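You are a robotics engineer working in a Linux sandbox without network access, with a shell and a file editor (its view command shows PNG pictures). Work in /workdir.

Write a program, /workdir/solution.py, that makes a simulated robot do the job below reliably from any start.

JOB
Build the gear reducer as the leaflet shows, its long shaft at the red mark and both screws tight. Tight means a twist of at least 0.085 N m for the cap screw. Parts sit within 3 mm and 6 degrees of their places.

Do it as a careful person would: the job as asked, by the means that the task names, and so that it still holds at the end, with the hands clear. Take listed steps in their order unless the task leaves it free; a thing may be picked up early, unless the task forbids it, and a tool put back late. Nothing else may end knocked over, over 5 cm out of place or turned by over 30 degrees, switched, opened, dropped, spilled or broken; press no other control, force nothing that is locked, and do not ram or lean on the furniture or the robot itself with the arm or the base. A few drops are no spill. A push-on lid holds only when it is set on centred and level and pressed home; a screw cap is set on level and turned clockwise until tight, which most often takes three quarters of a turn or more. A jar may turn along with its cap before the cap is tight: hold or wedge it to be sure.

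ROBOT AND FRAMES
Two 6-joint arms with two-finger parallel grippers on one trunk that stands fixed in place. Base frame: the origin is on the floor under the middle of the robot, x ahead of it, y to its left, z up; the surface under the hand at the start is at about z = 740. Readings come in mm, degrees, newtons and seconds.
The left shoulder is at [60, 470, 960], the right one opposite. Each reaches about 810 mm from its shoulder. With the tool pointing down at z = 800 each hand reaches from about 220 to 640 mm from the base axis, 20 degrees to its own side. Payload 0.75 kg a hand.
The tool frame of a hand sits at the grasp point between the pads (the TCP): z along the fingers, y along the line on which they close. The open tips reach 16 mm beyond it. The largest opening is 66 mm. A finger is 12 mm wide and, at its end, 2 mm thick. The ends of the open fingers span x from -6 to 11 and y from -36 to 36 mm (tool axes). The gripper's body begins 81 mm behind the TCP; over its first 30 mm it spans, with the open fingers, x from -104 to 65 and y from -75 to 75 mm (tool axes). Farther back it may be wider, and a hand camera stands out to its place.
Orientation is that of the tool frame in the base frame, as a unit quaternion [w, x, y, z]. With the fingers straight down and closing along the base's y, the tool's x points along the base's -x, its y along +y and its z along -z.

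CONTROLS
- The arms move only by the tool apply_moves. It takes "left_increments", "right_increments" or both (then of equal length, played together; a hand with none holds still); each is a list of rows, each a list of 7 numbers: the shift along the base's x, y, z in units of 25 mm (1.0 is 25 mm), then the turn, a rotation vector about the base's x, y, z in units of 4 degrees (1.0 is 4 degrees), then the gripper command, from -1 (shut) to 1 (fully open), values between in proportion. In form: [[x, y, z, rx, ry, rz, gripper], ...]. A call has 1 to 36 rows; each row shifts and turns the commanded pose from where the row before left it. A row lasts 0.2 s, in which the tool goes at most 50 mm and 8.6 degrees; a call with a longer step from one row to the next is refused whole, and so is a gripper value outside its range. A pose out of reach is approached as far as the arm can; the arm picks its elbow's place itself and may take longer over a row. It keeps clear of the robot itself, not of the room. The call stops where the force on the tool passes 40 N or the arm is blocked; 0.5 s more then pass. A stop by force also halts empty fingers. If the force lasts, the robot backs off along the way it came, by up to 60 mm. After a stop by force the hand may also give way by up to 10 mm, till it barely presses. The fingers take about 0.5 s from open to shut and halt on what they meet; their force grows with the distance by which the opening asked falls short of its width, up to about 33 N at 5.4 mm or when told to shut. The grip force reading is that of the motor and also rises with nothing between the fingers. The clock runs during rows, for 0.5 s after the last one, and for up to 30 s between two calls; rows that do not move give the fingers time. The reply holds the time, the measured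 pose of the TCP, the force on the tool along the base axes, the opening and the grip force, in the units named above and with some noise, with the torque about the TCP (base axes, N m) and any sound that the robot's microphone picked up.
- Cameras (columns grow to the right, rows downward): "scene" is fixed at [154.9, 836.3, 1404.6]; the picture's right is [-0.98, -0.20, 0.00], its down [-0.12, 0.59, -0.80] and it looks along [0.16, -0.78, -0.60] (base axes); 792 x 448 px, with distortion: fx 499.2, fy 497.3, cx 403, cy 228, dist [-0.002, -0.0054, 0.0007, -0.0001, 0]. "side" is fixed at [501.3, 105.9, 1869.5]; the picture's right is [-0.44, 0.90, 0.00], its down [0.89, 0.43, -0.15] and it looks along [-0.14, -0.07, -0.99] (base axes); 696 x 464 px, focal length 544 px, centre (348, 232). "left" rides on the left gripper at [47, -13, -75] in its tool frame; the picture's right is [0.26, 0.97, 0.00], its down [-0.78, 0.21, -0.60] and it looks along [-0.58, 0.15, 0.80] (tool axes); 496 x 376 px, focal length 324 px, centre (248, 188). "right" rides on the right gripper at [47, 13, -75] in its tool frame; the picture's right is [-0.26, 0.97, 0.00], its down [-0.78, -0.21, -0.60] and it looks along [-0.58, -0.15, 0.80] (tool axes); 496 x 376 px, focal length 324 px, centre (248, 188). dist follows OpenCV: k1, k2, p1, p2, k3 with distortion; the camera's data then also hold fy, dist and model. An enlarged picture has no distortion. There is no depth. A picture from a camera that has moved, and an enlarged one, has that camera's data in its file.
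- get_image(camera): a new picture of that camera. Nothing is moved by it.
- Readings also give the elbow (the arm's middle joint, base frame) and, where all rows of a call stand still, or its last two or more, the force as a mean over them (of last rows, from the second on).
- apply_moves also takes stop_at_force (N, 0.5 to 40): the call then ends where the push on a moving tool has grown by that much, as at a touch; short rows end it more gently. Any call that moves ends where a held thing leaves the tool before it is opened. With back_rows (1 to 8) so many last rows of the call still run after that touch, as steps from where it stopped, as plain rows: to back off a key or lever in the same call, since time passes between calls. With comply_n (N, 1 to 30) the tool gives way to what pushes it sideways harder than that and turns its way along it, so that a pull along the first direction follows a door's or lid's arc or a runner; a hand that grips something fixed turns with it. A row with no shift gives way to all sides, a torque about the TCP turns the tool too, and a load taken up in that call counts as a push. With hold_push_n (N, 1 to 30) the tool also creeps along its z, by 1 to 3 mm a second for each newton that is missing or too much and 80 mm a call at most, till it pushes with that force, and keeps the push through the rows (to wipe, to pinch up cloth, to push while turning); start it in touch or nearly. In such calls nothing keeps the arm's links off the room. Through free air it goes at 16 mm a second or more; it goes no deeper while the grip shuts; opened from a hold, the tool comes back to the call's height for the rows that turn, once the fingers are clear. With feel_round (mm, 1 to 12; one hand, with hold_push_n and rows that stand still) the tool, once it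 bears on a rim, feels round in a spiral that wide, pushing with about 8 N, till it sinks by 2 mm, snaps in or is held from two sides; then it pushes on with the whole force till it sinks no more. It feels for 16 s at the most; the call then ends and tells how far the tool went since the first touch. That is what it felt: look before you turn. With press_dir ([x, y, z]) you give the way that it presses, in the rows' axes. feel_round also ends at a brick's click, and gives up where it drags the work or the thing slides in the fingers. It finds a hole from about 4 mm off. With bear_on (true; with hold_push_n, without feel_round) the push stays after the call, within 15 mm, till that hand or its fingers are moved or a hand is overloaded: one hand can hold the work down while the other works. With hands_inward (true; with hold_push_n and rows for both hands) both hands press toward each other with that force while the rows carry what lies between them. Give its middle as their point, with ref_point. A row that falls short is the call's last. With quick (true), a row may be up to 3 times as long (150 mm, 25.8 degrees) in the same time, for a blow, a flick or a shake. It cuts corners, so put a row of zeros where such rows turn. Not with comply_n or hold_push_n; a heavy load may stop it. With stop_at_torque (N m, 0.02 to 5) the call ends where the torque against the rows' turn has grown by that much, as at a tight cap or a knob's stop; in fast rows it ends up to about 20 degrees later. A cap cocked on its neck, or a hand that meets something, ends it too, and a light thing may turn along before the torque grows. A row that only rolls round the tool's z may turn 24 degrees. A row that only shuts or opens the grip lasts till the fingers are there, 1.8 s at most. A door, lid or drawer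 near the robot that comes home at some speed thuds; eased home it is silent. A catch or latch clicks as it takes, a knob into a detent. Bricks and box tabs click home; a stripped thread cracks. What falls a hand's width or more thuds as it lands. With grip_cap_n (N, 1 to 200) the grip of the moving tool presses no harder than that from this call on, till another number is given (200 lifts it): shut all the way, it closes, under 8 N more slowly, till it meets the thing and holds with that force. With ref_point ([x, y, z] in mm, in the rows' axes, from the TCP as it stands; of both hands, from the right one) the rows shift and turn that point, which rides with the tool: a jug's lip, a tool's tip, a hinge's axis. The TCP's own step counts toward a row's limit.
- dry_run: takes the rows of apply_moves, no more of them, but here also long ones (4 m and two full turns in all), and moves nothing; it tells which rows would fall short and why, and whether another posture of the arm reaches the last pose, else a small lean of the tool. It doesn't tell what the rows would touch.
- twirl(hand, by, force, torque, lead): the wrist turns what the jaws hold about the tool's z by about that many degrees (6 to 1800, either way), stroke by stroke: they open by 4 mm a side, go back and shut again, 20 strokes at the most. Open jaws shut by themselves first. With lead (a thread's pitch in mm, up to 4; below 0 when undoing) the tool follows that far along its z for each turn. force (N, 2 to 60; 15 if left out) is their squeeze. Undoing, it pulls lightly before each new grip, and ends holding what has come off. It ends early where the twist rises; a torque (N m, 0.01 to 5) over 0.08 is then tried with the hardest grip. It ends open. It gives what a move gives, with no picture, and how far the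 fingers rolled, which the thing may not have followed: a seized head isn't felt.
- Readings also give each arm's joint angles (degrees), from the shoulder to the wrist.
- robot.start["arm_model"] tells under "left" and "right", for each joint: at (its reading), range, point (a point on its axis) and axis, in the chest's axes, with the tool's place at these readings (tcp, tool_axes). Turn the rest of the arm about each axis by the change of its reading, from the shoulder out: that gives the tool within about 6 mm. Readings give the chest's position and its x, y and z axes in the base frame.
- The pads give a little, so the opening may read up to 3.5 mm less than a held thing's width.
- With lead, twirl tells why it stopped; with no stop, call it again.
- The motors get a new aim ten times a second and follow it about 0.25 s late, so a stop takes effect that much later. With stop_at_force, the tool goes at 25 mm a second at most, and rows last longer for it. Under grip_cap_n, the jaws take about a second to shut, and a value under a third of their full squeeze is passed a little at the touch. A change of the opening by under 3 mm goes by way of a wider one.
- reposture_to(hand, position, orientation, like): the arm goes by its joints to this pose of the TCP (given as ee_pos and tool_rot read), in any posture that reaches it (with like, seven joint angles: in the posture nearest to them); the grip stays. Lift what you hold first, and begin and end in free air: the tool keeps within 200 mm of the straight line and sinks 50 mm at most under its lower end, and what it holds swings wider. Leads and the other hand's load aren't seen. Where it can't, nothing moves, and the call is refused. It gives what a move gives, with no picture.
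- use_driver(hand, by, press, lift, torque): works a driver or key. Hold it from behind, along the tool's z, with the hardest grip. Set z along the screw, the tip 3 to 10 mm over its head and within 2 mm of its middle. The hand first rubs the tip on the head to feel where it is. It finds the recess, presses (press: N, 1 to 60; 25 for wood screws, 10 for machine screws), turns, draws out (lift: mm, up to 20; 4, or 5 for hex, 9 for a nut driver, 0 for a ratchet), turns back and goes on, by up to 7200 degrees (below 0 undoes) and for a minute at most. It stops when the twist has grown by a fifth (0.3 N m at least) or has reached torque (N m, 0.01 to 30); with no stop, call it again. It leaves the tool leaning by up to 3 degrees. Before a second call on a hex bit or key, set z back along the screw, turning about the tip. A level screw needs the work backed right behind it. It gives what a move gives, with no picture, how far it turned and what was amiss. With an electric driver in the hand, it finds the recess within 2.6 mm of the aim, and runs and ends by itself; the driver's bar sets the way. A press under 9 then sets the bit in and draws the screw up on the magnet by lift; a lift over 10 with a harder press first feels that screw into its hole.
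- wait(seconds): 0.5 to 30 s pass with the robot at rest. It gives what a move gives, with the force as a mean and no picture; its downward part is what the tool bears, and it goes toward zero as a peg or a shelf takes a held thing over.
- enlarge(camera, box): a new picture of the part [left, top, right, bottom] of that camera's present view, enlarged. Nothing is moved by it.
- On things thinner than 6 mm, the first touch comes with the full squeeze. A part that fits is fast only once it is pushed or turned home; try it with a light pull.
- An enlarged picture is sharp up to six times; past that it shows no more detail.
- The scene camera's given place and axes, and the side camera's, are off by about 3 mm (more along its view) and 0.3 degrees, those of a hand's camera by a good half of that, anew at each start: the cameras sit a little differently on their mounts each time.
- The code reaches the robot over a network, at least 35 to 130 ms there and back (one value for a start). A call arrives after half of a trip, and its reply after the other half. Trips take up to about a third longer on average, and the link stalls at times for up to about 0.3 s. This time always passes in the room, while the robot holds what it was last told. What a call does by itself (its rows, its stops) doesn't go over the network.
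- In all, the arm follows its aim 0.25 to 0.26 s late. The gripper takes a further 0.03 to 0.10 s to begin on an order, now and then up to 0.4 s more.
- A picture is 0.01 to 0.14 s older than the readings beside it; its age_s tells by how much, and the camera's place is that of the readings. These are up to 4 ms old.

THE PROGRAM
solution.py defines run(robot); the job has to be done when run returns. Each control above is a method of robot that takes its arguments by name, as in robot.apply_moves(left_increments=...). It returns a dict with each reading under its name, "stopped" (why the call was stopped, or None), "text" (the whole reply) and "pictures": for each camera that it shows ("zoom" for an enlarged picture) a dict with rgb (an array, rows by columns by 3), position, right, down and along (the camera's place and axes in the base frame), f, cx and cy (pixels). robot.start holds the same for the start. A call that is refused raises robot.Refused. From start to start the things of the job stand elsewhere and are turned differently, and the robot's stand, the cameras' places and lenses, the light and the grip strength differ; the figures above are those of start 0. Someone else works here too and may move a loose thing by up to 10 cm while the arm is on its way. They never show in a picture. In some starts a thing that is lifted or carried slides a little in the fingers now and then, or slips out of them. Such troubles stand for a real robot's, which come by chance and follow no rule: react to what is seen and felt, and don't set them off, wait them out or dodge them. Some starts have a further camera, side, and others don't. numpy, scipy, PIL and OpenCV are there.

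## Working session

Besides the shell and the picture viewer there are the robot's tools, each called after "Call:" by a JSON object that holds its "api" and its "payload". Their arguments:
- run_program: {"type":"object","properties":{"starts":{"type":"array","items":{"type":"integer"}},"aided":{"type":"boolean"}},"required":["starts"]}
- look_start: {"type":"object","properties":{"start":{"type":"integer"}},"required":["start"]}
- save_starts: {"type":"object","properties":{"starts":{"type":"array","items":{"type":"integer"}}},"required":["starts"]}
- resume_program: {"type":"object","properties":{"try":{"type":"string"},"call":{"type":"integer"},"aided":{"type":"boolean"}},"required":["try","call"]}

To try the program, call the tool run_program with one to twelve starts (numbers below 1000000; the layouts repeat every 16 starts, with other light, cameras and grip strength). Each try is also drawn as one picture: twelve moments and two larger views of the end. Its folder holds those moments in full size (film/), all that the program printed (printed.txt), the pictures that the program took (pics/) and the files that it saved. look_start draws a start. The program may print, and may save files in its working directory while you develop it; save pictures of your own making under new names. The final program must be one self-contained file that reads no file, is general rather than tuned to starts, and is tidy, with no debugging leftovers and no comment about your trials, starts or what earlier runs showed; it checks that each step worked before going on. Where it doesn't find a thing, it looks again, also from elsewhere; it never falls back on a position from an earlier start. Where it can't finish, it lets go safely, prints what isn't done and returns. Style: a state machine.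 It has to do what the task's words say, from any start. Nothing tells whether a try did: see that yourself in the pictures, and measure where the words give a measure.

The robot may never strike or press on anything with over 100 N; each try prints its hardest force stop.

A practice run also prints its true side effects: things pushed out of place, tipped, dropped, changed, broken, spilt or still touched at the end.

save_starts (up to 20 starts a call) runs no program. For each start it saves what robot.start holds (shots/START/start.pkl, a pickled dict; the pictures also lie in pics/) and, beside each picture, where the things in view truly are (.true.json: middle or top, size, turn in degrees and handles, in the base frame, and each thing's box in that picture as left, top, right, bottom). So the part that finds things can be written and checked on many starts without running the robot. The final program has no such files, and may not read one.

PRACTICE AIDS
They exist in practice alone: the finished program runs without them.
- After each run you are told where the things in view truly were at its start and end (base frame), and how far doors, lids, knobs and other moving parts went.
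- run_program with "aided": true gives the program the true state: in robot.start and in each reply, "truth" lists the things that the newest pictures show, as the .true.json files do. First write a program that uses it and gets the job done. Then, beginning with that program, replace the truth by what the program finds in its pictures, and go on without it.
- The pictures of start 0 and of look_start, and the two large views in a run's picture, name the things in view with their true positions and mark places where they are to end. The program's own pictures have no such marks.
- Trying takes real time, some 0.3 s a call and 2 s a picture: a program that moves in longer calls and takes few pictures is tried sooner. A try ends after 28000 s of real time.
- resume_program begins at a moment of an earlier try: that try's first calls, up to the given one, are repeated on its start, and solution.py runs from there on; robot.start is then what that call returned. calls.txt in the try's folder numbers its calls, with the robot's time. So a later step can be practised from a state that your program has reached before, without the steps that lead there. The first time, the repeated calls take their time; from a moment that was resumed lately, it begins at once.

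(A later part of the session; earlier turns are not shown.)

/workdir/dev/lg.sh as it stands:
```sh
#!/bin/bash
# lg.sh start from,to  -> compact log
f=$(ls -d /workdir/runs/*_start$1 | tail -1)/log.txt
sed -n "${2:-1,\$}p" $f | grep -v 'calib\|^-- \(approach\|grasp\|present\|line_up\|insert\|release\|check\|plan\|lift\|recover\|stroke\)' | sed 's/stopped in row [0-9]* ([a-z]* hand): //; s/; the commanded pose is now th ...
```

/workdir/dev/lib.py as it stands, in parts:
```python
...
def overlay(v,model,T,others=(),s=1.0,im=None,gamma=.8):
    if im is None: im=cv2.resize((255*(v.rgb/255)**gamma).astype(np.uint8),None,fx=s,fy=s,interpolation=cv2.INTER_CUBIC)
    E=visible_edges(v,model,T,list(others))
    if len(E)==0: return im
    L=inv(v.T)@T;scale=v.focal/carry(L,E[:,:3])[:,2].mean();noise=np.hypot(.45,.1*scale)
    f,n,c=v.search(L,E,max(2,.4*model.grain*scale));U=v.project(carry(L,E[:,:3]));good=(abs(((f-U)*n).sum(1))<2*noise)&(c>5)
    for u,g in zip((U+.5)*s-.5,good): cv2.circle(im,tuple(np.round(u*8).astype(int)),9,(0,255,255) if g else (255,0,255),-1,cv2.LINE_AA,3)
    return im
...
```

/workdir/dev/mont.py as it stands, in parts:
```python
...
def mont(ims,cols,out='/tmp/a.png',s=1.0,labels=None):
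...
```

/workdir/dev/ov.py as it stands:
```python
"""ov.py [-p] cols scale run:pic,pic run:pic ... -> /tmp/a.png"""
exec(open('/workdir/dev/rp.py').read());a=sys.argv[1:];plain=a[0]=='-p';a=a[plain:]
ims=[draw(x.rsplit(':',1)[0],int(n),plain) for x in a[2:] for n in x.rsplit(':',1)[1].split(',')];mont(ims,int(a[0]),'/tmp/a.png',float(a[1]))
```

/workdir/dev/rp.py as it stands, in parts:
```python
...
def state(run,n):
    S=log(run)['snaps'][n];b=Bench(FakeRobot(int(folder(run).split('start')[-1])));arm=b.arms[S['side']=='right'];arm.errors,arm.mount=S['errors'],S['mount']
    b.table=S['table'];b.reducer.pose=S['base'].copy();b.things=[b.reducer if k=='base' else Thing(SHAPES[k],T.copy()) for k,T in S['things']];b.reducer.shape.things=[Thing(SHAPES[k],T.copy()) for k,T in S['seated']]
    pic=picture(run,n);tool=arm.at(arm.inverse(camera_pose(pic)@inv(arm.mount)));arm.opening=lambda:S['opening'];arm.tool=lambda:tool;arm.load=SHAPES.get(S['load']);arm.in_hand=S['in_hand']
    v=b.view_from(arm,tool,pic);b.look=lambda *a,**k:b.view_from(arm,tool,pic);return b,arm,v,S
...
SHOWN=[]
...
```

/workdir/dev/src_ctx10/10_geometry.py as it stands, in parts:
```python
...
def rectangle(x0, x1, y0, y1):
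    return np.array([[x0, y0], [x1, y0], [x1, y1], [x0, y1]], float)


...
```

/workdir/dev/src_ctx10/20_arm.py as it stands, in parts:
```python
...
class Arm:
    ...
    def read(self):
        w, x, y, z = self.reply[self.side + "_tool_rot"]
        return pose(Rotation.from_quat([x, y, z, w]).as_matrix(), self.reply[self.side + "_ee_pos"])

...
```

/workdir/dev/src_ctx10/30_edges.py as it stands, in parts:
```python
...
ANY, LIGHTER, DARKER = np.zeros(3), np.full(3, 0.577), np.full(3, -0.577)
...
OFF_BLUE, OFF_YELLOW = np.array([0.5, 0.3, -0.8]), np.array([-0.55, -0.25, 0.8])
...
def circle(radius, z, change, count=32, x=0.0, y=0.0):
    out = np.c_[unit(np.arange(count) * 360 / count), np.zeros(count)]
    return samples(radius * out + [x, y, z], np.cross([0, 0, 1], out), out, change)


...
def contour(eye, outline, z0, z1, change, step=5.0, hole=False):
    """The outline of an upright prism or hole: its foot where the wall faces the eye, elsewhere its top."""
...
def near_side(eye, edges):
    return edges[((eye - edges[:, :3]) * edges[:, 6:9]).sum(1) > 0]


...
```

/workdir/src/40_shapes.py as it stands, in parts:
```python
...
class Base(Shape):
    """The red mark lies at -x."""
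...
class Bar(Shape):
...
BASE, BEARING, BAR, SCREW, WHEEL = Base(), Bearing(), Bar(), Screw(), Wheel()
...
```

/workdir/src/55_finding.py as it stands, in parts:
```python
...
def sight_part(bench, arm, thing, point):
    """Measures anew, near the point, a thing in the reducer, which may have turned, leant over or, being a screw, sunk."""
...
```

```bash
cd /workdir; dev/lg.sh 176 | grep -A14 'leg screw' | cut -c1-120 | head -24; dev/lg.sh 184 | grep -A75 'leg screw' | head -50 | cut -c1-120; for s in 186 189; do dev/lg.sh $s | grep -A9 'leg screw' | head -9| cut -c1-120; done
```

```text
===== leg screw right 6.52 pitch 10 140 [523.6 -133.6 743.6] [275 50]
inspect screw 0.78 39 [0 0 0 -3.6 -4.1 -0.4] -87.31 p775 []
grasp [-0.2 -0.1 0.3 -0.3 -0.3 0.1] 8.5
-- set_down r screw t 1147.8 call 782
held 0.75 38 [0.5 0.9 0 0.1 0 0.7] 8.5 p785
held 0.78 40 [-0.1 -0.1 0 -0.1 0.1 -0.2] 8.5 p788
stood [0.3 0.5 0 -2 1.7 3.5]
inspect screw 0.12 8 [0.2 -0.3 0 0 -3.6 0 ] -70.04 p796 []
inspect screw 0.16 11 [-1.8 1.1 0 -1.5 -14.2 0.1] -70.04 p798 []
!!!! Lost("the screw isn't where it was")
-- finish r screw t 1173.1 call 798
===== leg screw right 8.8 pitch 15 140 [627.8 -202.1 743.7] [325 50]
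inspect screw 0.84 42 [0 -0.1 0 -3.2 -3.5 0.4] -103.42 p520 []
grasp [0.5 -0.3 -0.2 -1.4 -1.8 -1.1] 8.5
-- set_down r screw t 804.8 call 527
held 0.82 42 [-1.3 3 0 0.7 -0.6 1.4] 8.5 p530
held 0.82 42 [0 0 0 0 0 0.1] 8.5 p533
stood [0.2 0.1 0.3 -1 -0.1 4.2]
inspect screw 0.3 21 [1 2 0 5.7 8.9 -0.2] -79.72 p541 []
inspect screw 0.41 29 [-0.3 0.1 0 6 8.4 0.2] -79.72 p543 []
!!!! Lost("the screw isn't where it was")
-- take_stock r screw t 830.8 call 543
identify small gear 0.45 0.44 0.2 0.19 [471.8 151 744.2] -8.87 1.71 p547
identify screw 0.82 0.77 0.93 0.93 [333.9 46 733.5] 29.49 75.77 p548
stock []
===== leg screw left 11.02 pitch 70 0 [329.9 44.2 742.4] False
inspect screw 0.45 28 [1.2 2.2 30 1.8 1.6 2.3] 59.02 p551 []
inspect screw 0.88 63 [1.8 8.4 30.6 0.1 0.9 2.5] 60.57 p553 []
!!!! 'the screw has moved'
===== leg screw left 16.17 pitch 75 330 [331.6 46 742.5] False
inspect screw 0.47 29 [0.1 -2.6 0 0.8 0.5 0.2] 59.36 p555 []
inspect screw 0.89 64 [-0.1 0 29.6 -0.1 0.3 0.6] 90.23 p557 []
grasp [0 0.1 -0.1 -0.1 0.6 -0.2] 8.7
held 0.74 34 [-22.6 -16 0.5 -0.5 0.7 -0.4] 8.7 p567
base 0.89 17 [0 0.2 -1 1.3 1.3 0.6] p568
base 0.86 272 [0 0.1 -0.1 0 -0.2 0.4] p571
part bridge bar 0 0 [0.9 -0.1 102 ] -179.86 was [0.9 -0.1] -179.86 p572
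held 0.77 36 [1.2 1.2 0 -0.8 1.3 0.4] 8.7 p575
base 0 0 [0 0 0 0 0 -0.1] p576
part bridge bar 0.55 34 [-1.7 -0.6 103.9] -179.67 was [0.9 -0.1] -179.86 p577
dip 0 29.5 [0 0] [0.2 0 -0.1 -0.3 1.1 31.2] [-0.2 -0.2 0 0.2 -0.6 25.9] [0.7 1.6 2.4]
dip 0 19.5 [0 0] [0 0.1 0 1.1 -0.1 23.2] [-0.2 -0.5 0.1 2.7 0.1 17.6] [1.1 -0.1 2.6]
more [-0.1 -0.6 0 3.2 0.1 12.9] [1.7 0.8 1.4]
down [-0.3 -0.5 0.1 2.9 -0.3 6.7] [1.2 0.1 2.8]
down [-0.3 -0.3 0.1 2.3 -0.1 0.3] [-0.5 0.6 2.6]
held 0.4 10 [-0.4 -0.7 0 -1 -1.6 0.8] 8.7 p588
inserted [-0.3 -0.3 0.1 2.3 -0.1 0.3]
seated 0 0 | 0.34 17 [-0.6 0.7 0 -0.6 0.4 -0.3] | 0.35 25 [0.8 0.6 0 -0.1 1.7 31.6] p592 []
seated 0.77 57 | 0.3 14 [0.5 -0.1 0 -0.2 -1.6 0.1] | 0.55 29 [16.9 -14 -0.4 10.9 8.6 0.5] p594 []
seated 0.88 56 | 0.21 10 [1 0.9 0 1.2 -1.9 0.1] | 0.22 14 [4.4 20.6 0 -14.5 0.6 6.3] p596 []
seated 0.82 54 | 0.23 11 [-0.4 0.8 0 1.4 -1 0.4] | 0.27 16 [1.5 15.4 0.3 -10.7 0.3 3.8] p598 []
part bridge bar 0.74 25 [-1.9 0.1 102.3] -179.76 was [0.9 -0.1] -179.86 p599
!!!! Setback("the screw doesn't sit in its place")
===== leg screw left 2.67 pitch -5 50 [515.7 157.7 812.8] False
inspect screw 0.43 20 [6.3 1.9 -0.1 -2.9 -0.5 17.4] -23.85 p602 []
inspect screw 0.39 18 [0.6 -0.2 0 0.4 0 -0.6] -24.79 p604 []
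!!!! Lost("the screw isn't where it was")
-- take_stock l screw t 948.4 call 604
identify screw 0.74 0.74 0.36 0.36 [535.7 138.3 789.9] 139.5 77.1 p608
identify screw 0.7 0.46 0.9 0.33 [507 284.1 787.6] 90.37 89.56 p609
identify screw 0.53 0.53 0.4 0.4 [493.9 141.8 797 ] -179.79 94.94 p610
===== leg screw right 6.97 pitch 10 140 [534 -110 743.1] [275 50]
inspect screw 0.68 34 [0 -0.1 0 -3.5 -4.6 0 ] -104.42 p568 []
grasp [0 0 0.1 0.6 -0.2 0.6] 8.6
-- set_down r screw t 876.6 call 575
held 0.78 36 [0 1.1 0 -0.2 0.2 1.9] 8.6 p578
held 0.73 33 [0 0 0 0 0 0] 8.6 p581
stood [0.4 0.3 0 -0.8 1.3 1.8]
inspect screw 0.89 62 [0.2 0 0 0.4 0.3 -0.7] -70.04 p588 []
===== leg screw left 0.11 pitch 0 10 [276.3 50.9 739.1] False
===== leg screw right 6.72 pitch 10 140 [575 -188.7 743.3] [275 25]
inspect screw 0.79 38 [-0.1 -0.1 0 -3.8 -2 -0.9] -114.26 p514 []
grasp [-0.2 0.1 -0.1 -0.6 0.4 0.6] 8.9
-- set_down r screw t 748.2 call 521
held 0.71 34 [0.9 1.6 0 1.5 -1.1 0 ] 8.8 p524
held 0.76 37 [-0.2 -0.1 0 -0.1 0.2 -0.3] 8.8 p527
stood [0.4 -0.1 0 0.4 0.5 1.6]
inspect screw 0.86 60 [0.2 -0.1 0 1.3 0.4 -0.7] -70.01 p535 []
===== leg screw left 0.11 pitch 0 10 [276.3 23.7 739.3] False
```

```bash
cd /workdir; python3 dev/ov.py 4 0.62 184:533,541,548,551,553,557,567,575,577,588,592,594
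```

```text
(no output)
```

View /tmp/a.png

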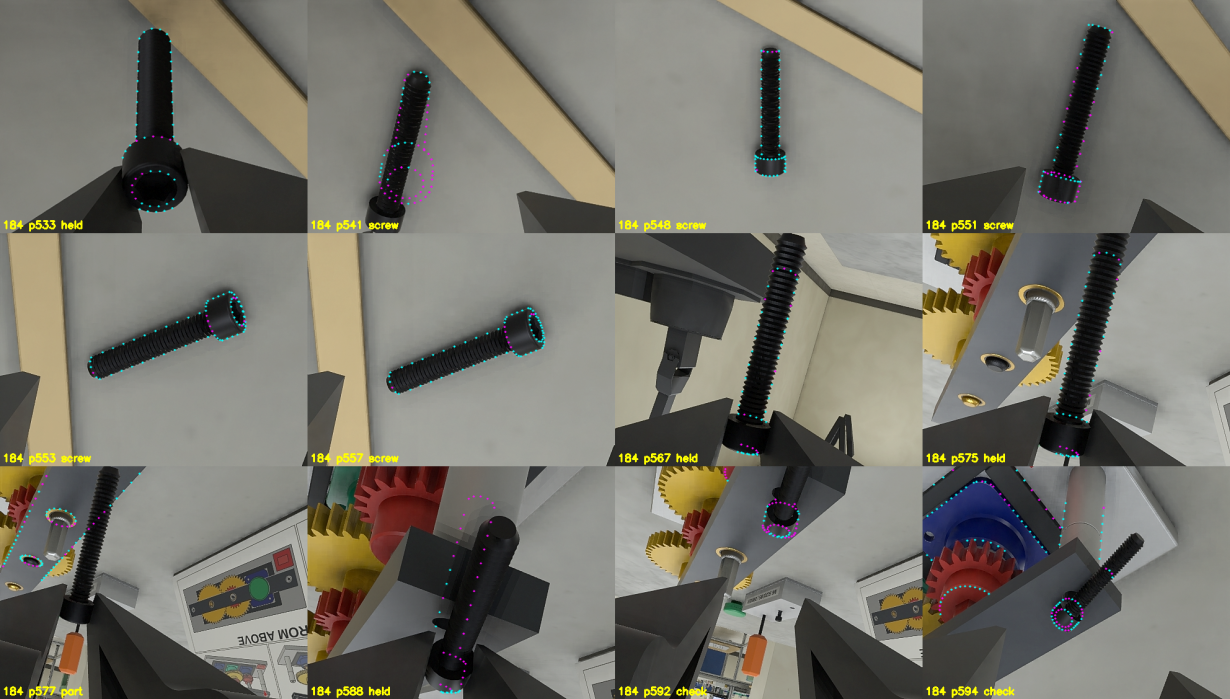

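```bash
cd /workdir; python3 dev/ov.py 4 0.62 188:597,601,630,635 186:600,604,627,631,678,682 187:$(dev/lg.sh 187 | grep 'part bridge' | sed 's/.* p//' | head -2 | tr '\n' ',' | sed 's/,$//')
```

```text
(no output)
```

View /tmp/a.png

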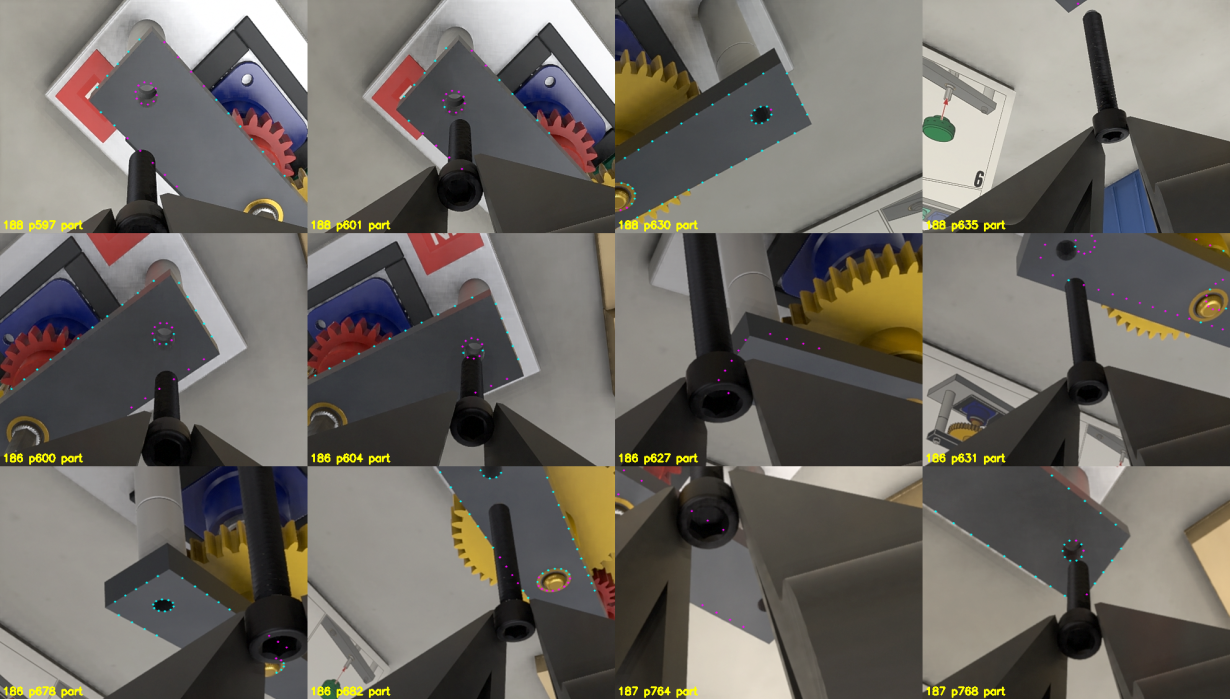

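```bash
cd /workdir; cat > /tmp/t.py <<'E'
exec(open('/workdir/dev/rp.py').read())
def edges(self, eye):
    outline = rectangle(-130, 130, -14, 14)
    top = np.vstack([contour(eye, outline, 0, 10, ANY, 4), near_side(eye, contour(eye, outline, 10, 10, ANY, 6))])
    return np.vstack([top] + [circle(7, 10, OFF_YELLOW, 16, x) for x in Base.seats] + [circle(3.3, 10, ANY, 16, x) for x in Base.posts])
Bar.edges=edges
ims=[]
for run,n in [(188,597),(188,601),(186,600),(186,604),(186,631),(187,768)]:
    b,arm,v,S=state(run,n);bar=[t for t in b.reducer.shape.things if t.shape is BAR][0]
    SHOWN.clear();sight_part(b,arm,bar,np.zeros(3));m,T,o=SHOWN[-1][2][0];ims.append(overlay(v,m,T,o,1,(255*(v.rgb/255)**.7).astype(np.uint8)))
mont(ims,3,'/tmp/a.png',0.9)
E
python3 /tmp/t.py
```

```text
   part bridge bar 0.9 55 [  1.39  -0.3  102.93] 0.4 was [ 1.73 -0.62] 0.18 
   part bridge bar 0.88 44 [  1.32  -0.01 102.31] 0.57 was [ 1.73 -0.62] 0.18 
   part bridge bar 0.89 55 [  1.03   0.27 102.2 ] -0.2 was [0.05 0.67] -0.15 
   part bridge bar 0.98 51 [  1.1    0.62 101.67] -0.2 was [ 0.31 -1.36] -0.3 
   part bridge bar 0.16 6 [ -2.18  -1.62 101.8 ] 0.05 was [ 0.86 -1.28] -0.19 
   part bridge bar 0.93 39 [ -0.87   0.06 103.02] -179.73 was [-0.51 -0.34] -179.75 
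```

View /tmp/a.png

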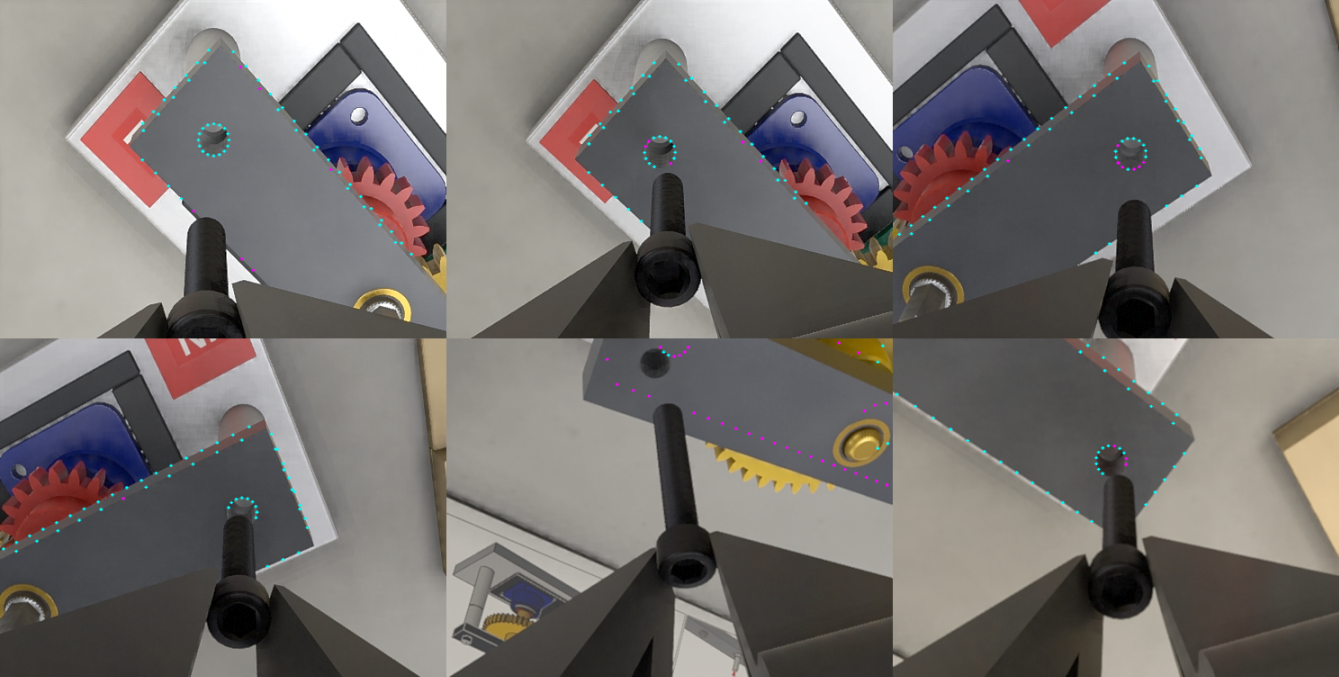

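```bash
cd /workdir; ls; ls src dev; wc -l src/*; cat dev/mk.sh; cat dev/t_full.py; cat dev/t_exp.py
```

```text
__pycache__
dev
pics
runs
shots
solution.py
src
start0
dev:
__pycache__
basefit.py
det.pkl
explore.py
fit.py
kin.py
lg.sh
lib.py
mk.sh
mont.py
ov.py
planall.py
rp.py
shape.py
src_ctx10
src_ctx4
src_ctx6
src_ctx7
src_ctx8
st.py
stub.py
sub.py
sv.py
t_body.py
t_exp.py
t_full.py
t_side.py
t_steps.py
test_calib.py
test_geom.py
test_hand.py
test_rest.py
test_skill.py
test_x1.py

src:
10_geometry.py
15_dev.py
20_arm.py
30_edges.py
40_shapes.py
50_bench.py
55_finding.py
60_plan.py
70_fitting.py
80_job.py
   162 src/10_geometry.py
    42 src/15_dev.py
   185 src/20_arm.py
   262 src/30_edges.py
   310 src/40_shapes.py
   173 src/50_bench.py
   321 src/55_finding.py
   305 src/60_plan.py
   169 src/70_fitting.py
   417 src/80_job.py
  2346 total
#!/bin/bash
# usage: dev/mk.sh test_file [max src number]   -> solution.py = src + test
cd /workdir; python3 - "$@" <<'P'
import sys,glob
parts=[open(f).read() for f in sorted(glob.glob('src/*.py'))]
if len(sys.argv)>1: parts+=[open(f).read() for f in sys.argv[1:]]
open('solution.py','w').write(''.join(parts))
P
python3 -m py_compile solution.py

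DROPS = {170: ((0, 3, 6, 9), "blue bearing long small"), 171: ((0, 3, 6, 13, 14, 15, 18), "bridge screw hand"), 172: ((1, 4, 7, 10, 2, 5, 8), "green short large stepped")}
def dev_setup(job, n):
    plan, first, recover, lift_out, give_up = job.plan, [True], job.recover, job.lift_out, job.give_up
    keep, names = DROPS.get(n, (None, "")); names = names.split()
    def wrapped():
        if first and keep:
            job.steps = [job.steps[k] for k in keep]
            if n == 172: job.steps[3].catches = job.steps[3].catches[:2]
        first.clear()
        if job.robot.t > 2300: return job.finish
        return plan()
    def limited():
        if job.robot.t > 2300 or job.setbacks > 6: return skip
        return recover()
    def skip():
        give_up()
        if not keep or job.robot.t > 2300 or job.arm.load: return job.finish
        job.undone.append(job.step); job.lost_at = None; return job.step_done()
    def dropping():
        state = lift_out(); arm = job.arm; name = arm.load.name.split()[0]
        if name in names:
            names.remove(name); arm.lift(25, 10); say("DROP", name, arm.held().pose[:3, 3]); arm.set_grip(arm.load.width + 8); arm.set_grip(0)
        return state
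    for f, name in ((wrapped, "plan"), (limited, "recover"), (skip, "give_up"), (dropping, "lift_out")):
        f.__name__ = name; setattr(job, name, f)

EXP = range(176, 182)
def dev_setup(job, n):
    plan, recover, give_up = job.plan, job.recover, job.give_up
    def wrapped():
        return job.finish if job.robot.t > 1130 else plan()
    def limited():
        return job.finish if job.robot.t > 1180 else recover()
    for f, name in ((wrapped, "plan"), (limited, "recover")):
        f.__name__ = name; setattr(job, name, f)
    if n not in EXP: return
    normal, done = Fitting.corner, set()
    def corner(self, level, tilt):
        arm, bench = self.arm, self.bench
        if self.step.along in done: return normal(self, level, tilt)
        done.add(self.step.along)
        for trial in range(10):
            v = "ABCDE"[(trial + n + len(done)) % 5]
            t, k, d = dict(A=8, E=4).get(v, 6), 3 if v == "D" else trial // 5, -2.5 * (v == "D")
            stages = [(-3.5, level + 4, t, 0), (-3.5, 0.5, t, 0), (4, d, t, 0)] + ([(4, -2.5, 0, 0)] if v == "A" else [(4, d - 1, 2, 2), (4, d - 1.5, 1, -2), (4, d - 2.5, 0, 0)])
            c = self.outer_corners()[k]
            above, down, against, *rest = tools = self.way_by_corner(c, stages)
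            say("TRIAL", v, k, "dir", unit(arm.bearing(self.P[:3, 3])) @ self.P[:2, :2] @ np.sign(c) / 1.414, "ease", arm.ease(tools).min())
            arm.line(above, 7, turn=3); arm.line(above, 7, turn=3)
            say("   above", to_twist(inv(above @ arm.in_hand) @ arm.held().pose))
            for j, some in enumerate(([down], [against], rest)):
                if v == "C" and j == 2: arm.send([arm.command] * 2, grip_cap_n=3); say("   light", arm.opening(), arm.reply[arm.side + "_gripper_force"])
                self.follow(np.array(some), 2.5, 2 if v == "A" else 1.5)
                say("   corner", k, to_twist(inv(some[-1] @ arm.in_hand) @ arm.held().pose), arm.force())
            sight_load(bench, arm)
            say("RESULT", v, self.where(), truth_near(bench, arm.held()))
            if v == "C":
                self.move(self.height(), 3); arm.send([arm.command] * 3, grip_cap_n=200)
            self.move(level + 10, 4)
            sight_load(bench, arm); sight_base(bench, arm, self.P[:3, 3])
            self.P = bench.reducer.pose @ self.step.place @ spin(180 * round(yaw_of(inv(bench.reducer.pose @ self.step.place) @ self.P) / 180))
        return normal(self, level, tilt)
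    Fitting.corner = corner
```

```bash
cd /workdir; cat src/10_geometry.py src/15_dev.py src/20_arm.py
```

```text
from collections import Counter, namedtuple
from functools import cached_property, lru_cache
from itertools import chain, islice

import cv2
import numpy as np
from scipy.optimize import least_squares
from scipy.spatial import ConvexHull
from scipy.spatial.transform import Rotation

inv = np.linalg.inv
norm = np.linalg.norm


class Setback(Exception):
    """A step did not work out; the state machine decides what to do about it."""


class Lost(Setback):
    """A thing isn't where it was taken to be."""

    def __init__(self, shape, point, why):
        super().__init__("the %s %s" % (shape.name, why))
        self.point = point


class Jam(Setback):
    """A held thing didn't go into its place."""


# ---------------------------------------------------------------- geometry (mm, degrees, 4 x 4 poses)

def pose(R=None, p=(0, 0, 0)):
    R = np.eye(3) if R is None else np.asarray(R)
    T = np.zeros(np.broadcast_shapes(R.shape[:-2], np.shape(p)[:-1]) + (4, 4))
    T[..., :3, :3], T[..., :3, 3], T[..., 3, 3] = R, p, 1
    return T


def rot(axis, degrees):
    """Rotation matrices about x (0), y (1) or z (2)."""
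    a = np.radians(degrees)
    i, j = (axis + 1) % 3, (axis + 2) % 3
    R = np.zeros(np.shape(a) + (3, 3))
    R[..., axis, axis] = 1
    R[..., i, i] = R[..., j, j] = np.cos(a)
    R[..., j, i], R[..., i, j] = np.sin(a), -np.sin(a)
    return R


def shift(x=0.0, y=0.0, z=0.0):
    return pose(p=np.stack(np.broadcast_arrays(x, y, z), -1))


def spin(degrees):
    return pose(rot(2, degrees))


def upright(p, yaw=0.0):
    return pose(rot(2, yaw), p)


def from_twist(x):
    return pose(Rotation.from_rotvec(x[:3], degrees=True).as_matrix(), x[3:6])


def turn_of(R):
    return Rotation.from_matrix(R[..., :3, :3]).as_rotvec(degrees=True)


def to_twist(T):
    return np.concatenate([turn_of(T), T[..., :3, 3]], -1)


def carry(T, points):
    return np.asarray(points, float) @ np.swapaxes(T[..., :3, :3], -1, -2) + T[..., None, :3, 3]


def yaw_of(T):
    return np.degrees(np.arctan2(T[..., 1, 0] - T[..., 0, 1], T[..., 0, 0] + T[..., 1, 1]))


def tilt_of(T):
    return np.degrees(np.arccos(np.clip(T[..., 2, 2], -1, 1)))


def wrap(angle, period=360.0):
    return (angle + period / 2) % period - period / 2


def unit(degrees):
    a = np.radians(degrees)
    return np.stack([np.cos(a), np.sin(a)], -1)


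def grid(*axes):
    return [axis.ravel() for axis in np.meshgrid(*axes, indexing="ij")]


def within(points, low, high):
    """The indices of the points that lie in the box."""
    found = np.flatnonzero(points[:, 2] < high[2])
    return found[((points[found] > low) & (points[found] < high)).all(1)]


def about(point, T):
    """The motion T carried out about the point."""
    return pose(p=point) @ T @ pose(p=-np.asarray(point))


def between(A, B, share):
    """The pose that lies this share of the way from A to B."""
    R = Rotation.from_rotvec(turn_of(B @ inv(A)) * share, degrees=True).as_matrix()
    return pose(R @ A[:3, :3], A[:3, 3] + (B[:3, 3] - A[:3, 3]) * share)


class Solid:
    """A convex body, kept as its corners and its bounding planes."""

    def __init__(self, corners):
        self.corners = np.asarray(corners, float)
        self.planes = np.unique(ConvexHull(self.corners).equations.round(5), axis=0)
        self.spine = np.linspace(*([*self.corners.mean(0)[:2], z] for z in np.sort(self.corners[:, 2])[[0, -1]]), 3)

    def depth(self, points):
        """About the distance of the points from the body; negative inside."""
        return (points @ self.planes[:, :3].T + self.planes[:, 3]).max(-1)

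    def hides(self, points, eye, margin):
        """Which points the body, grown by the margin, hides from the eye."""
        start = points @ self.planes[:, :3].T + self.planes[:, 3] - margin
        slope = (eye - points) @ self.planes[:, :3].T
        slope[np.abs(slope) < 1e-9] = 1e-9
        t = -start / slope
        enter = np.where(slope < 0, t, 0).max(1)
        leave = np.where(slope > 0, t, 1).min(1)
        return enter < leave


def prism(outline, z0, z1):
    return Solid([[x, y, z] for x, y in outline for z in (z0, z1)])


def cylinder(radius, z0, z1, x=0.0, y=0.0):
    return prism(polygon(radius, 16) + [x, y], z0, z1)


def rectangle(x0, x1, y0, y1):
    return np.array([[x0, y0], [x1, y0], [x1, y1], [x0, y1]], float)


def rounded(half_x, half_y, radius):
    corners = rectangle(radius - half_x, half_x - radius, radius - half_y, half_y - radius)
    return np.vstack([corner + radius * unit(180 + 90 * k + np.linspace(0, 90, 4)) for k, corner in enumerate(corners)])


def polygon(radius, count=24):
    return radius * unit(np.arange(count) * 360 / count)


def block(x0, x1, y0, y1, z0, z1):
    return prism(rectangle(x0, x1, y0, y1), z0, z1)
#devblock
import pickle, time, os, traceback, re
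np.set_printoptions(suppress=True, precision=1, linewidth=250)
MOVES = []; SNAPS = {}; LOG = []; ROBOT = []
def say(*a):
    if not LOG: LOG.append(open("log.txt", "w"))
    text = " ".join(str(round(float(x), 2) if isinstance(x, (float, np.floating)) else x) for x in a)
    LOG[0].write(re.sub(r"\[ +", "[", re.sub(r"(?<=\S)  +", " ", text)) + "\n"); LOG[0].flush()
def show(tag, v, *items):
    n = ROBOT[0].calls + 1
    SNAPS[n].setdefault("shown", []).append((tag, [(getattr(m, "name", ""), isinstance(m, Assembly), T) for m, T, _ in items]))
    return "[p%d]" % n
def snapshot(bench, arm):
    r = ROBOT[0]
    SNAPS[r.calls + 1] = dict(side=arm.side, errors=arm.errors.copy(), mount=arm.mount, opening=arm.opening(), load=arm.load and arm.load.name, in_hand=None if arm.in_hand is None else arm.in_hand.copy(), table=bench.table,
        base=bench.reducer.pose.copy(), things=[(t.shape.name, t.pose.copy()) for t in bench.things], seated=[(t.shape.name, t.pose.copy()) for t in bench.reducer.shape.things], truth=r.last.get("truth"))
def truth_near(bench, thing):
    T = ROBOT[0].last.get("truth") or []; T = T["things"] if isinstance(T, dict) else T
    return [(t["centre"], t["yaw"], t["tilt"]) for t in T if t["name"].split()[-1] == thing.shape.name.split()[-1] and norm(np.array(t["centre"][:2]) - thing.pose[:2, 3]) < 35]
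class Counted:
    def __init__(self, robot):
        self._robot, self.start, self.Refused, self.calls, self.last, self.t, self.stops = robot, robot.start, robot.Refused, 0, robot.start, 0, ""
        ROBOT[:] = [self]
    def __getattr__(self, name):
        def call(**k):
            self.calls += 1
            self.last = r = getattr(self._robot, name)(**k)
            self.t = r.get("t", self.t)
            if name == "apply_moves":
                extra = [l for l in r["text"].split("\n") if not re.match(r"(t|left_.*|right_.*|chest .*|truth):|.* joints allow a turn", l) and l != self.stops]
                for l in extra:
                    if l.startswith("stops so far"): self.stops = l
                if extra: say("      TEXT", self.calls, " | ".join(extra)[:260])
            return r
        return call
def dev_run(job):
    n = int(os.getcwd().split("start")[-1])
    if "dev_setup" in globals(): dev_setup(job, n)
    try: job.run()
    except Exception: say(traceback.format_exc()); print(traceback.format_exc()[-400:])
    finally: pickle.dump(dict(moves=MOVES, snaps=SNAPS), open("log.pkl", "wb"))
#enddev


# ---------------------------------------------------------------- the arms

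MAX_OPENING = 66.0
JOINT_LEVER = np.array([9.0, 9.0, 6.0, 3.5, 3.5, 1.0])  # mm at the tool for a degree at the joint


class Arm:
    """One arm: kinematics, calibration and motion. Poses are true poses unless they are called read."""

    def __init__(self, robot, side):
        self.robot, self.side = robot, side
        start = robot.start
        model = start["arm_model"][side]
        points = np.array(model["point"]) + start["chest position"]
        tool = pose(Rotation.from_matrix(np.transpose(model["tool_axes"])).as_matrix(),
                    np.add(model["tcp"], start["chest position"]))
        self.shoulder = points[1]
        self.upper, self.fore = norm(points[3] - points[1]), norm(points[5] - points[3])
        self.hand = norm(tool[:3, 3] - points[5])
        ahead, _, up = rot(2, -self.bearing(points[5])) @ (points[3] - points[1])
        self.bend = np.degrees(np.arctan2(ahead, up)) - model["at"][1]
        self.reply = start
        self.mount = inv(self.read()) @ camera_pose(start["pictures"][side])
        self.errors = np.zeros(18)  # of the joints' zeros, the camera's seat and the arm's own seat
        joints = self.inverse(self.read())
        self.command = self.forward(joints + self.slack(joints)[0])  # a guess at first, as the robot doesn't tell it
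        self.grip = MAX_OPENING
        self.load, self.in_hand = None, None  # the shape that it holds, and its pose in the tool frame

    def forward(self, q):
        q = np.asarray(q, float)
        waist = rot(2, q[..., 0])
        fore = waist @ rot(1, q[..., 1] + q[..., 2])
        R = fore @ rot(2, q[..., 3]) @ rot(1, q[..., 4]) @ rot(2, q[..., 5])
        upper = (waist @ rot(1, q[..., 1] + self.bend))[..., 2]
        return pose(R, self.shoulder + self.upper * upper + self.fore * fore[..., 2] + self.hand * R[..., 2])

    def inverse(self, T):
        """Joint angles, elbow up; a pose that is too far gives the stretched arm."""
        wrist = T[..., :3, 3] - self.hand * T[..., :3, 2] - self.shoulder
        reach = np.minimum(norm(wrist, axis=-1), self.upper + self.fore - 1e-6)
        waist = np.degrees(np.arctan2(wrist[..., 1], wrist[..., 0]))
        line = np.degrees(np.arctan2(norm(wrist[..., :2], axis=-1), wrist[..., 2]))
        rise, fall = (np.degrees(np.arccos(np.clip((a * a + reach ** 2 - b * b) / (2 * a * reach), -1, 1)))
                      for a, b in ((self.upper, self.fore), (self.fore, self.upper)))
        W = np.swapaxes(rot(2, waist) @ rot(1, line + fall), -1, -2) @ T[..., :3, :3]
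        return np.stack([waist, line - rise - self.bend, rise + fall + self.bend,
                         np.degrees(np.arctan2(W[..., 1, 2], W[..., 0, 2])), tilt_of(W),
                         np.degrees(np.arctan2(W[..., 2, 1], -W[..., 2, 0]))], -1)

    def stand(self):
        return pose(p=self.shoulder) @ from_twist(self.errors[12:]) @ pose(p=-self.shoulder)

    def at(self, q):
        """The tool's true pose at these joint readings."""
        return self.stand() @ self.forward(q + self.errors[:6])

    def joints(self, T):
        """The joint readings at which the tool truly has this pose."""
        return self.inverse(inv(self.stand()) @ T) - self.errors[:6]

    def ease(self, T):
        """Degrees to spare at the tightest joint; negative out of reach."""
        q = self.joints(T)
        low, high = [-120, -60, 22, -80, 12, -172], [120, 67, 150, 80, 123, 172]
        return np.minimum(q - low, high - q).min(-1)

    def bearing(self, points):
        """The direction in which points lie from the shoulder."""
        return np.degrees(np.arctan2(points[..., 1] - self.shoulder[1], points[..., 0] - self.shoulder[0]))

    def read(self):
        w, x, y, z = self.reply[self.side + "_tool_rot"]
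        return pose(Rotation.from_quat([x, y, z, w]).as_matrix(), self.reply[self.side + "_ee_pos"])

    def tool(self):
        return self.at(self.inverse(self.read()))

    def lens(self):
        """The camera's pose in the tool frame."""
        return self.mount @ from_twist(self.errors[6:12])

    def opening(self):
        return self.reply[self.side + "_opening"]

    def force(self): return np.array(self.reply[self.side + "_wrist_force"])  #dev
    def held(self):
        """The load where it is now."""
        return Thing(self.load, self.tool() @ self.in_hand)

    def slack(self, q):
        """How far each joint's command has to lead it against gravity, and how much more against friction."""
        upper, fore = (np.sin(np.radians(angle)) for angle in (q[..., 1] + self.bend, q[..., 1] + q[..., 2]))
        hand = (rot(2, -q[..., 0]) @ self.forward(q)[..., :3, :3])[..., 2]
        elbow = 0.42 * fore + 0.1 * hand[..., 0]
        shoulder = np.abs(0.66 * upper + elbow)
        none = np.zeros_like(elbow)
        return (np.stack([none, -1.35 * shoulder, -1.05 * elbow, none, none, none], -1),
                np.stack([none, 0.65 * shoulder, none, none, none, none], -1) + [0.12, 0.22, 0.38, 0.16, 0.2, 0.15])

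    def send(self, commands, **options):
        """Plays read poses as rows; returns why the robot stopped, or None."""
        stopped = None
        for first in range(0, len(commands), 36):
            rows, before = [], self.command
            for T in commands[first:first + 36]:
                step = np.r_[(T[:3, 3] - before[:3, 3]) / 25, turn_of(T @ inv(before)) / 4]
                rows.append(step.tolist() + [2 * self.grip / MAX_OPENING - 1])
                before = T
            self.reply = self.robot.apply_moves(**{self.side + "_increments": rows}, **options)
            stopped = self.reply["stopped"]
            self.command = self.read() if stopped else before
            if stopped:
                break
        if self.load and self.opening() < 0.6 * self.load.width - 2:
            shape, self.load = self.load, None
            raise Lost(shape, self.tool()[:3, 3], "slipped from the fingers")
        return stopped

    def follow(self, path, speed=40.0, turn=7.0, free=True, **options):
        """Moves along joint readings (rows of six), starting and ending gently, and allows for sag and friction."""
        here = self.inverse(self.read())
        path = np.vstack([here, path])
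        sag, friction = self.slack(path)
        aims, heading = [self.inverse(self.command)], np.zeros(6)
        for k in range(1, len(path)):
            step = path[k] - path[k - 1]
            heading = np.where(np.abs(step) * JOINT_LEVER > 0.2, np.sign(step), heading)
            aims.append(path[k] + sag[k] + friction[k] * heading)
        fine = np.vstack([np.linspace(a, b, 12, endpoint=False) for a, b in zip(aims, aims[1:])] + [aims[-1]])
        poses = self.forward(fine)
        rows = np.maximum(norm(np.diff(poses[:, :3, 3], axis=0), axis=1) / speed,
                          norm(turn_of(poses[1:] @ inv(poses[:-1])), axis=1) / turn)
        progress = np.r_[0, np.cumsum(rows + 1e-6)]
        count = max(int(progress[-1]), 1)
        while True:
            count += 1
            pace = np.minimum(np.minimum(np.arange(1, count + 1) * 0.35, np.arange(count, 0, -1) * 0.25), 1)
            if pace.sum() >= progress[-1]:
                break
        marks = np.cumsum(pace) / pace.sum() * progress[-1]
        stopped = self.send(self.forward(np.stack([np.interp(marks, progress, column) for column in fine.T], 1)), **options)
        there = self.inverse(self.read())
        MOVES.append((self.side, here, path, aims[-1], there, speed, self.load and self.load.name, self.force(), self.reply[self.side + "_moment"], free))  #dev
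        if free and not stopped:
            lag = aims[-1] - there - sag[-1]
            expected = np.where((there - path[-2]) * heading > 0.05, friction[-1] * heading,
                                np.clip(lag, -friction[-1], friction[-1]))
            self.command = self.forward(aims[-1] + 0.6 * (expected - lag))
        return stopped

    def straight(self, T):
        """Tool poses along the straight way to the pose."""
        here = self.tool()
        count = 1 + int(max(norm(T[:3, 3] - here[:3, 3]) / 15, norm(turn_of(T @ inv(here))) / 10))
        return np.array([between(here, T, (k + 1) / count) for k in range(count)])

    def line(self, T, speed=20.0, **options):
        return self.follow(self.joints(self.straight(T)), speed, **options)

    def lift(self, height, speed=10.0, **options):
        """Moves straight up, as far as the arm's reach allows."""
        tools = shift(z=np.linspace(0, height, 9)) @ self.tool()
        ease = self.ease(tools)
        return self.line(tools[ease > min(ease[0], 0) - 4][-1], speed, **options)

    def settle(self, T, tolerance=1.0, speed=20.0):
        """Moves to the pose and makes up for what the soft joints leave over."""
        for attempt in range(4):
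            miss = to_twist(inv(T) @ self.tool())
            if norm(miss[3:]) < tolerance and norm(miss[:3]) < max(tolerance, 0.8):
                return
            if (attempt and norm(miss[3:]) > 12 - 2 * attempt) or (attempt < 3 and self.line(T, speed)):
                raise Setback("the %s hand met something on its way" % self.side)

    def set_grip(self, opening, **options):
        self.grip = float(np.clip(opening, 0, MAX_OPENING))
        return self.send([self.command] * 2, **options)


def camera_pose(picture):
    axes = np.transpose([picture["right"], picture["down"], picture["along"]])
    return pose(Rotation.from_matrix(axes).as_matrix(), picture["position"])
```

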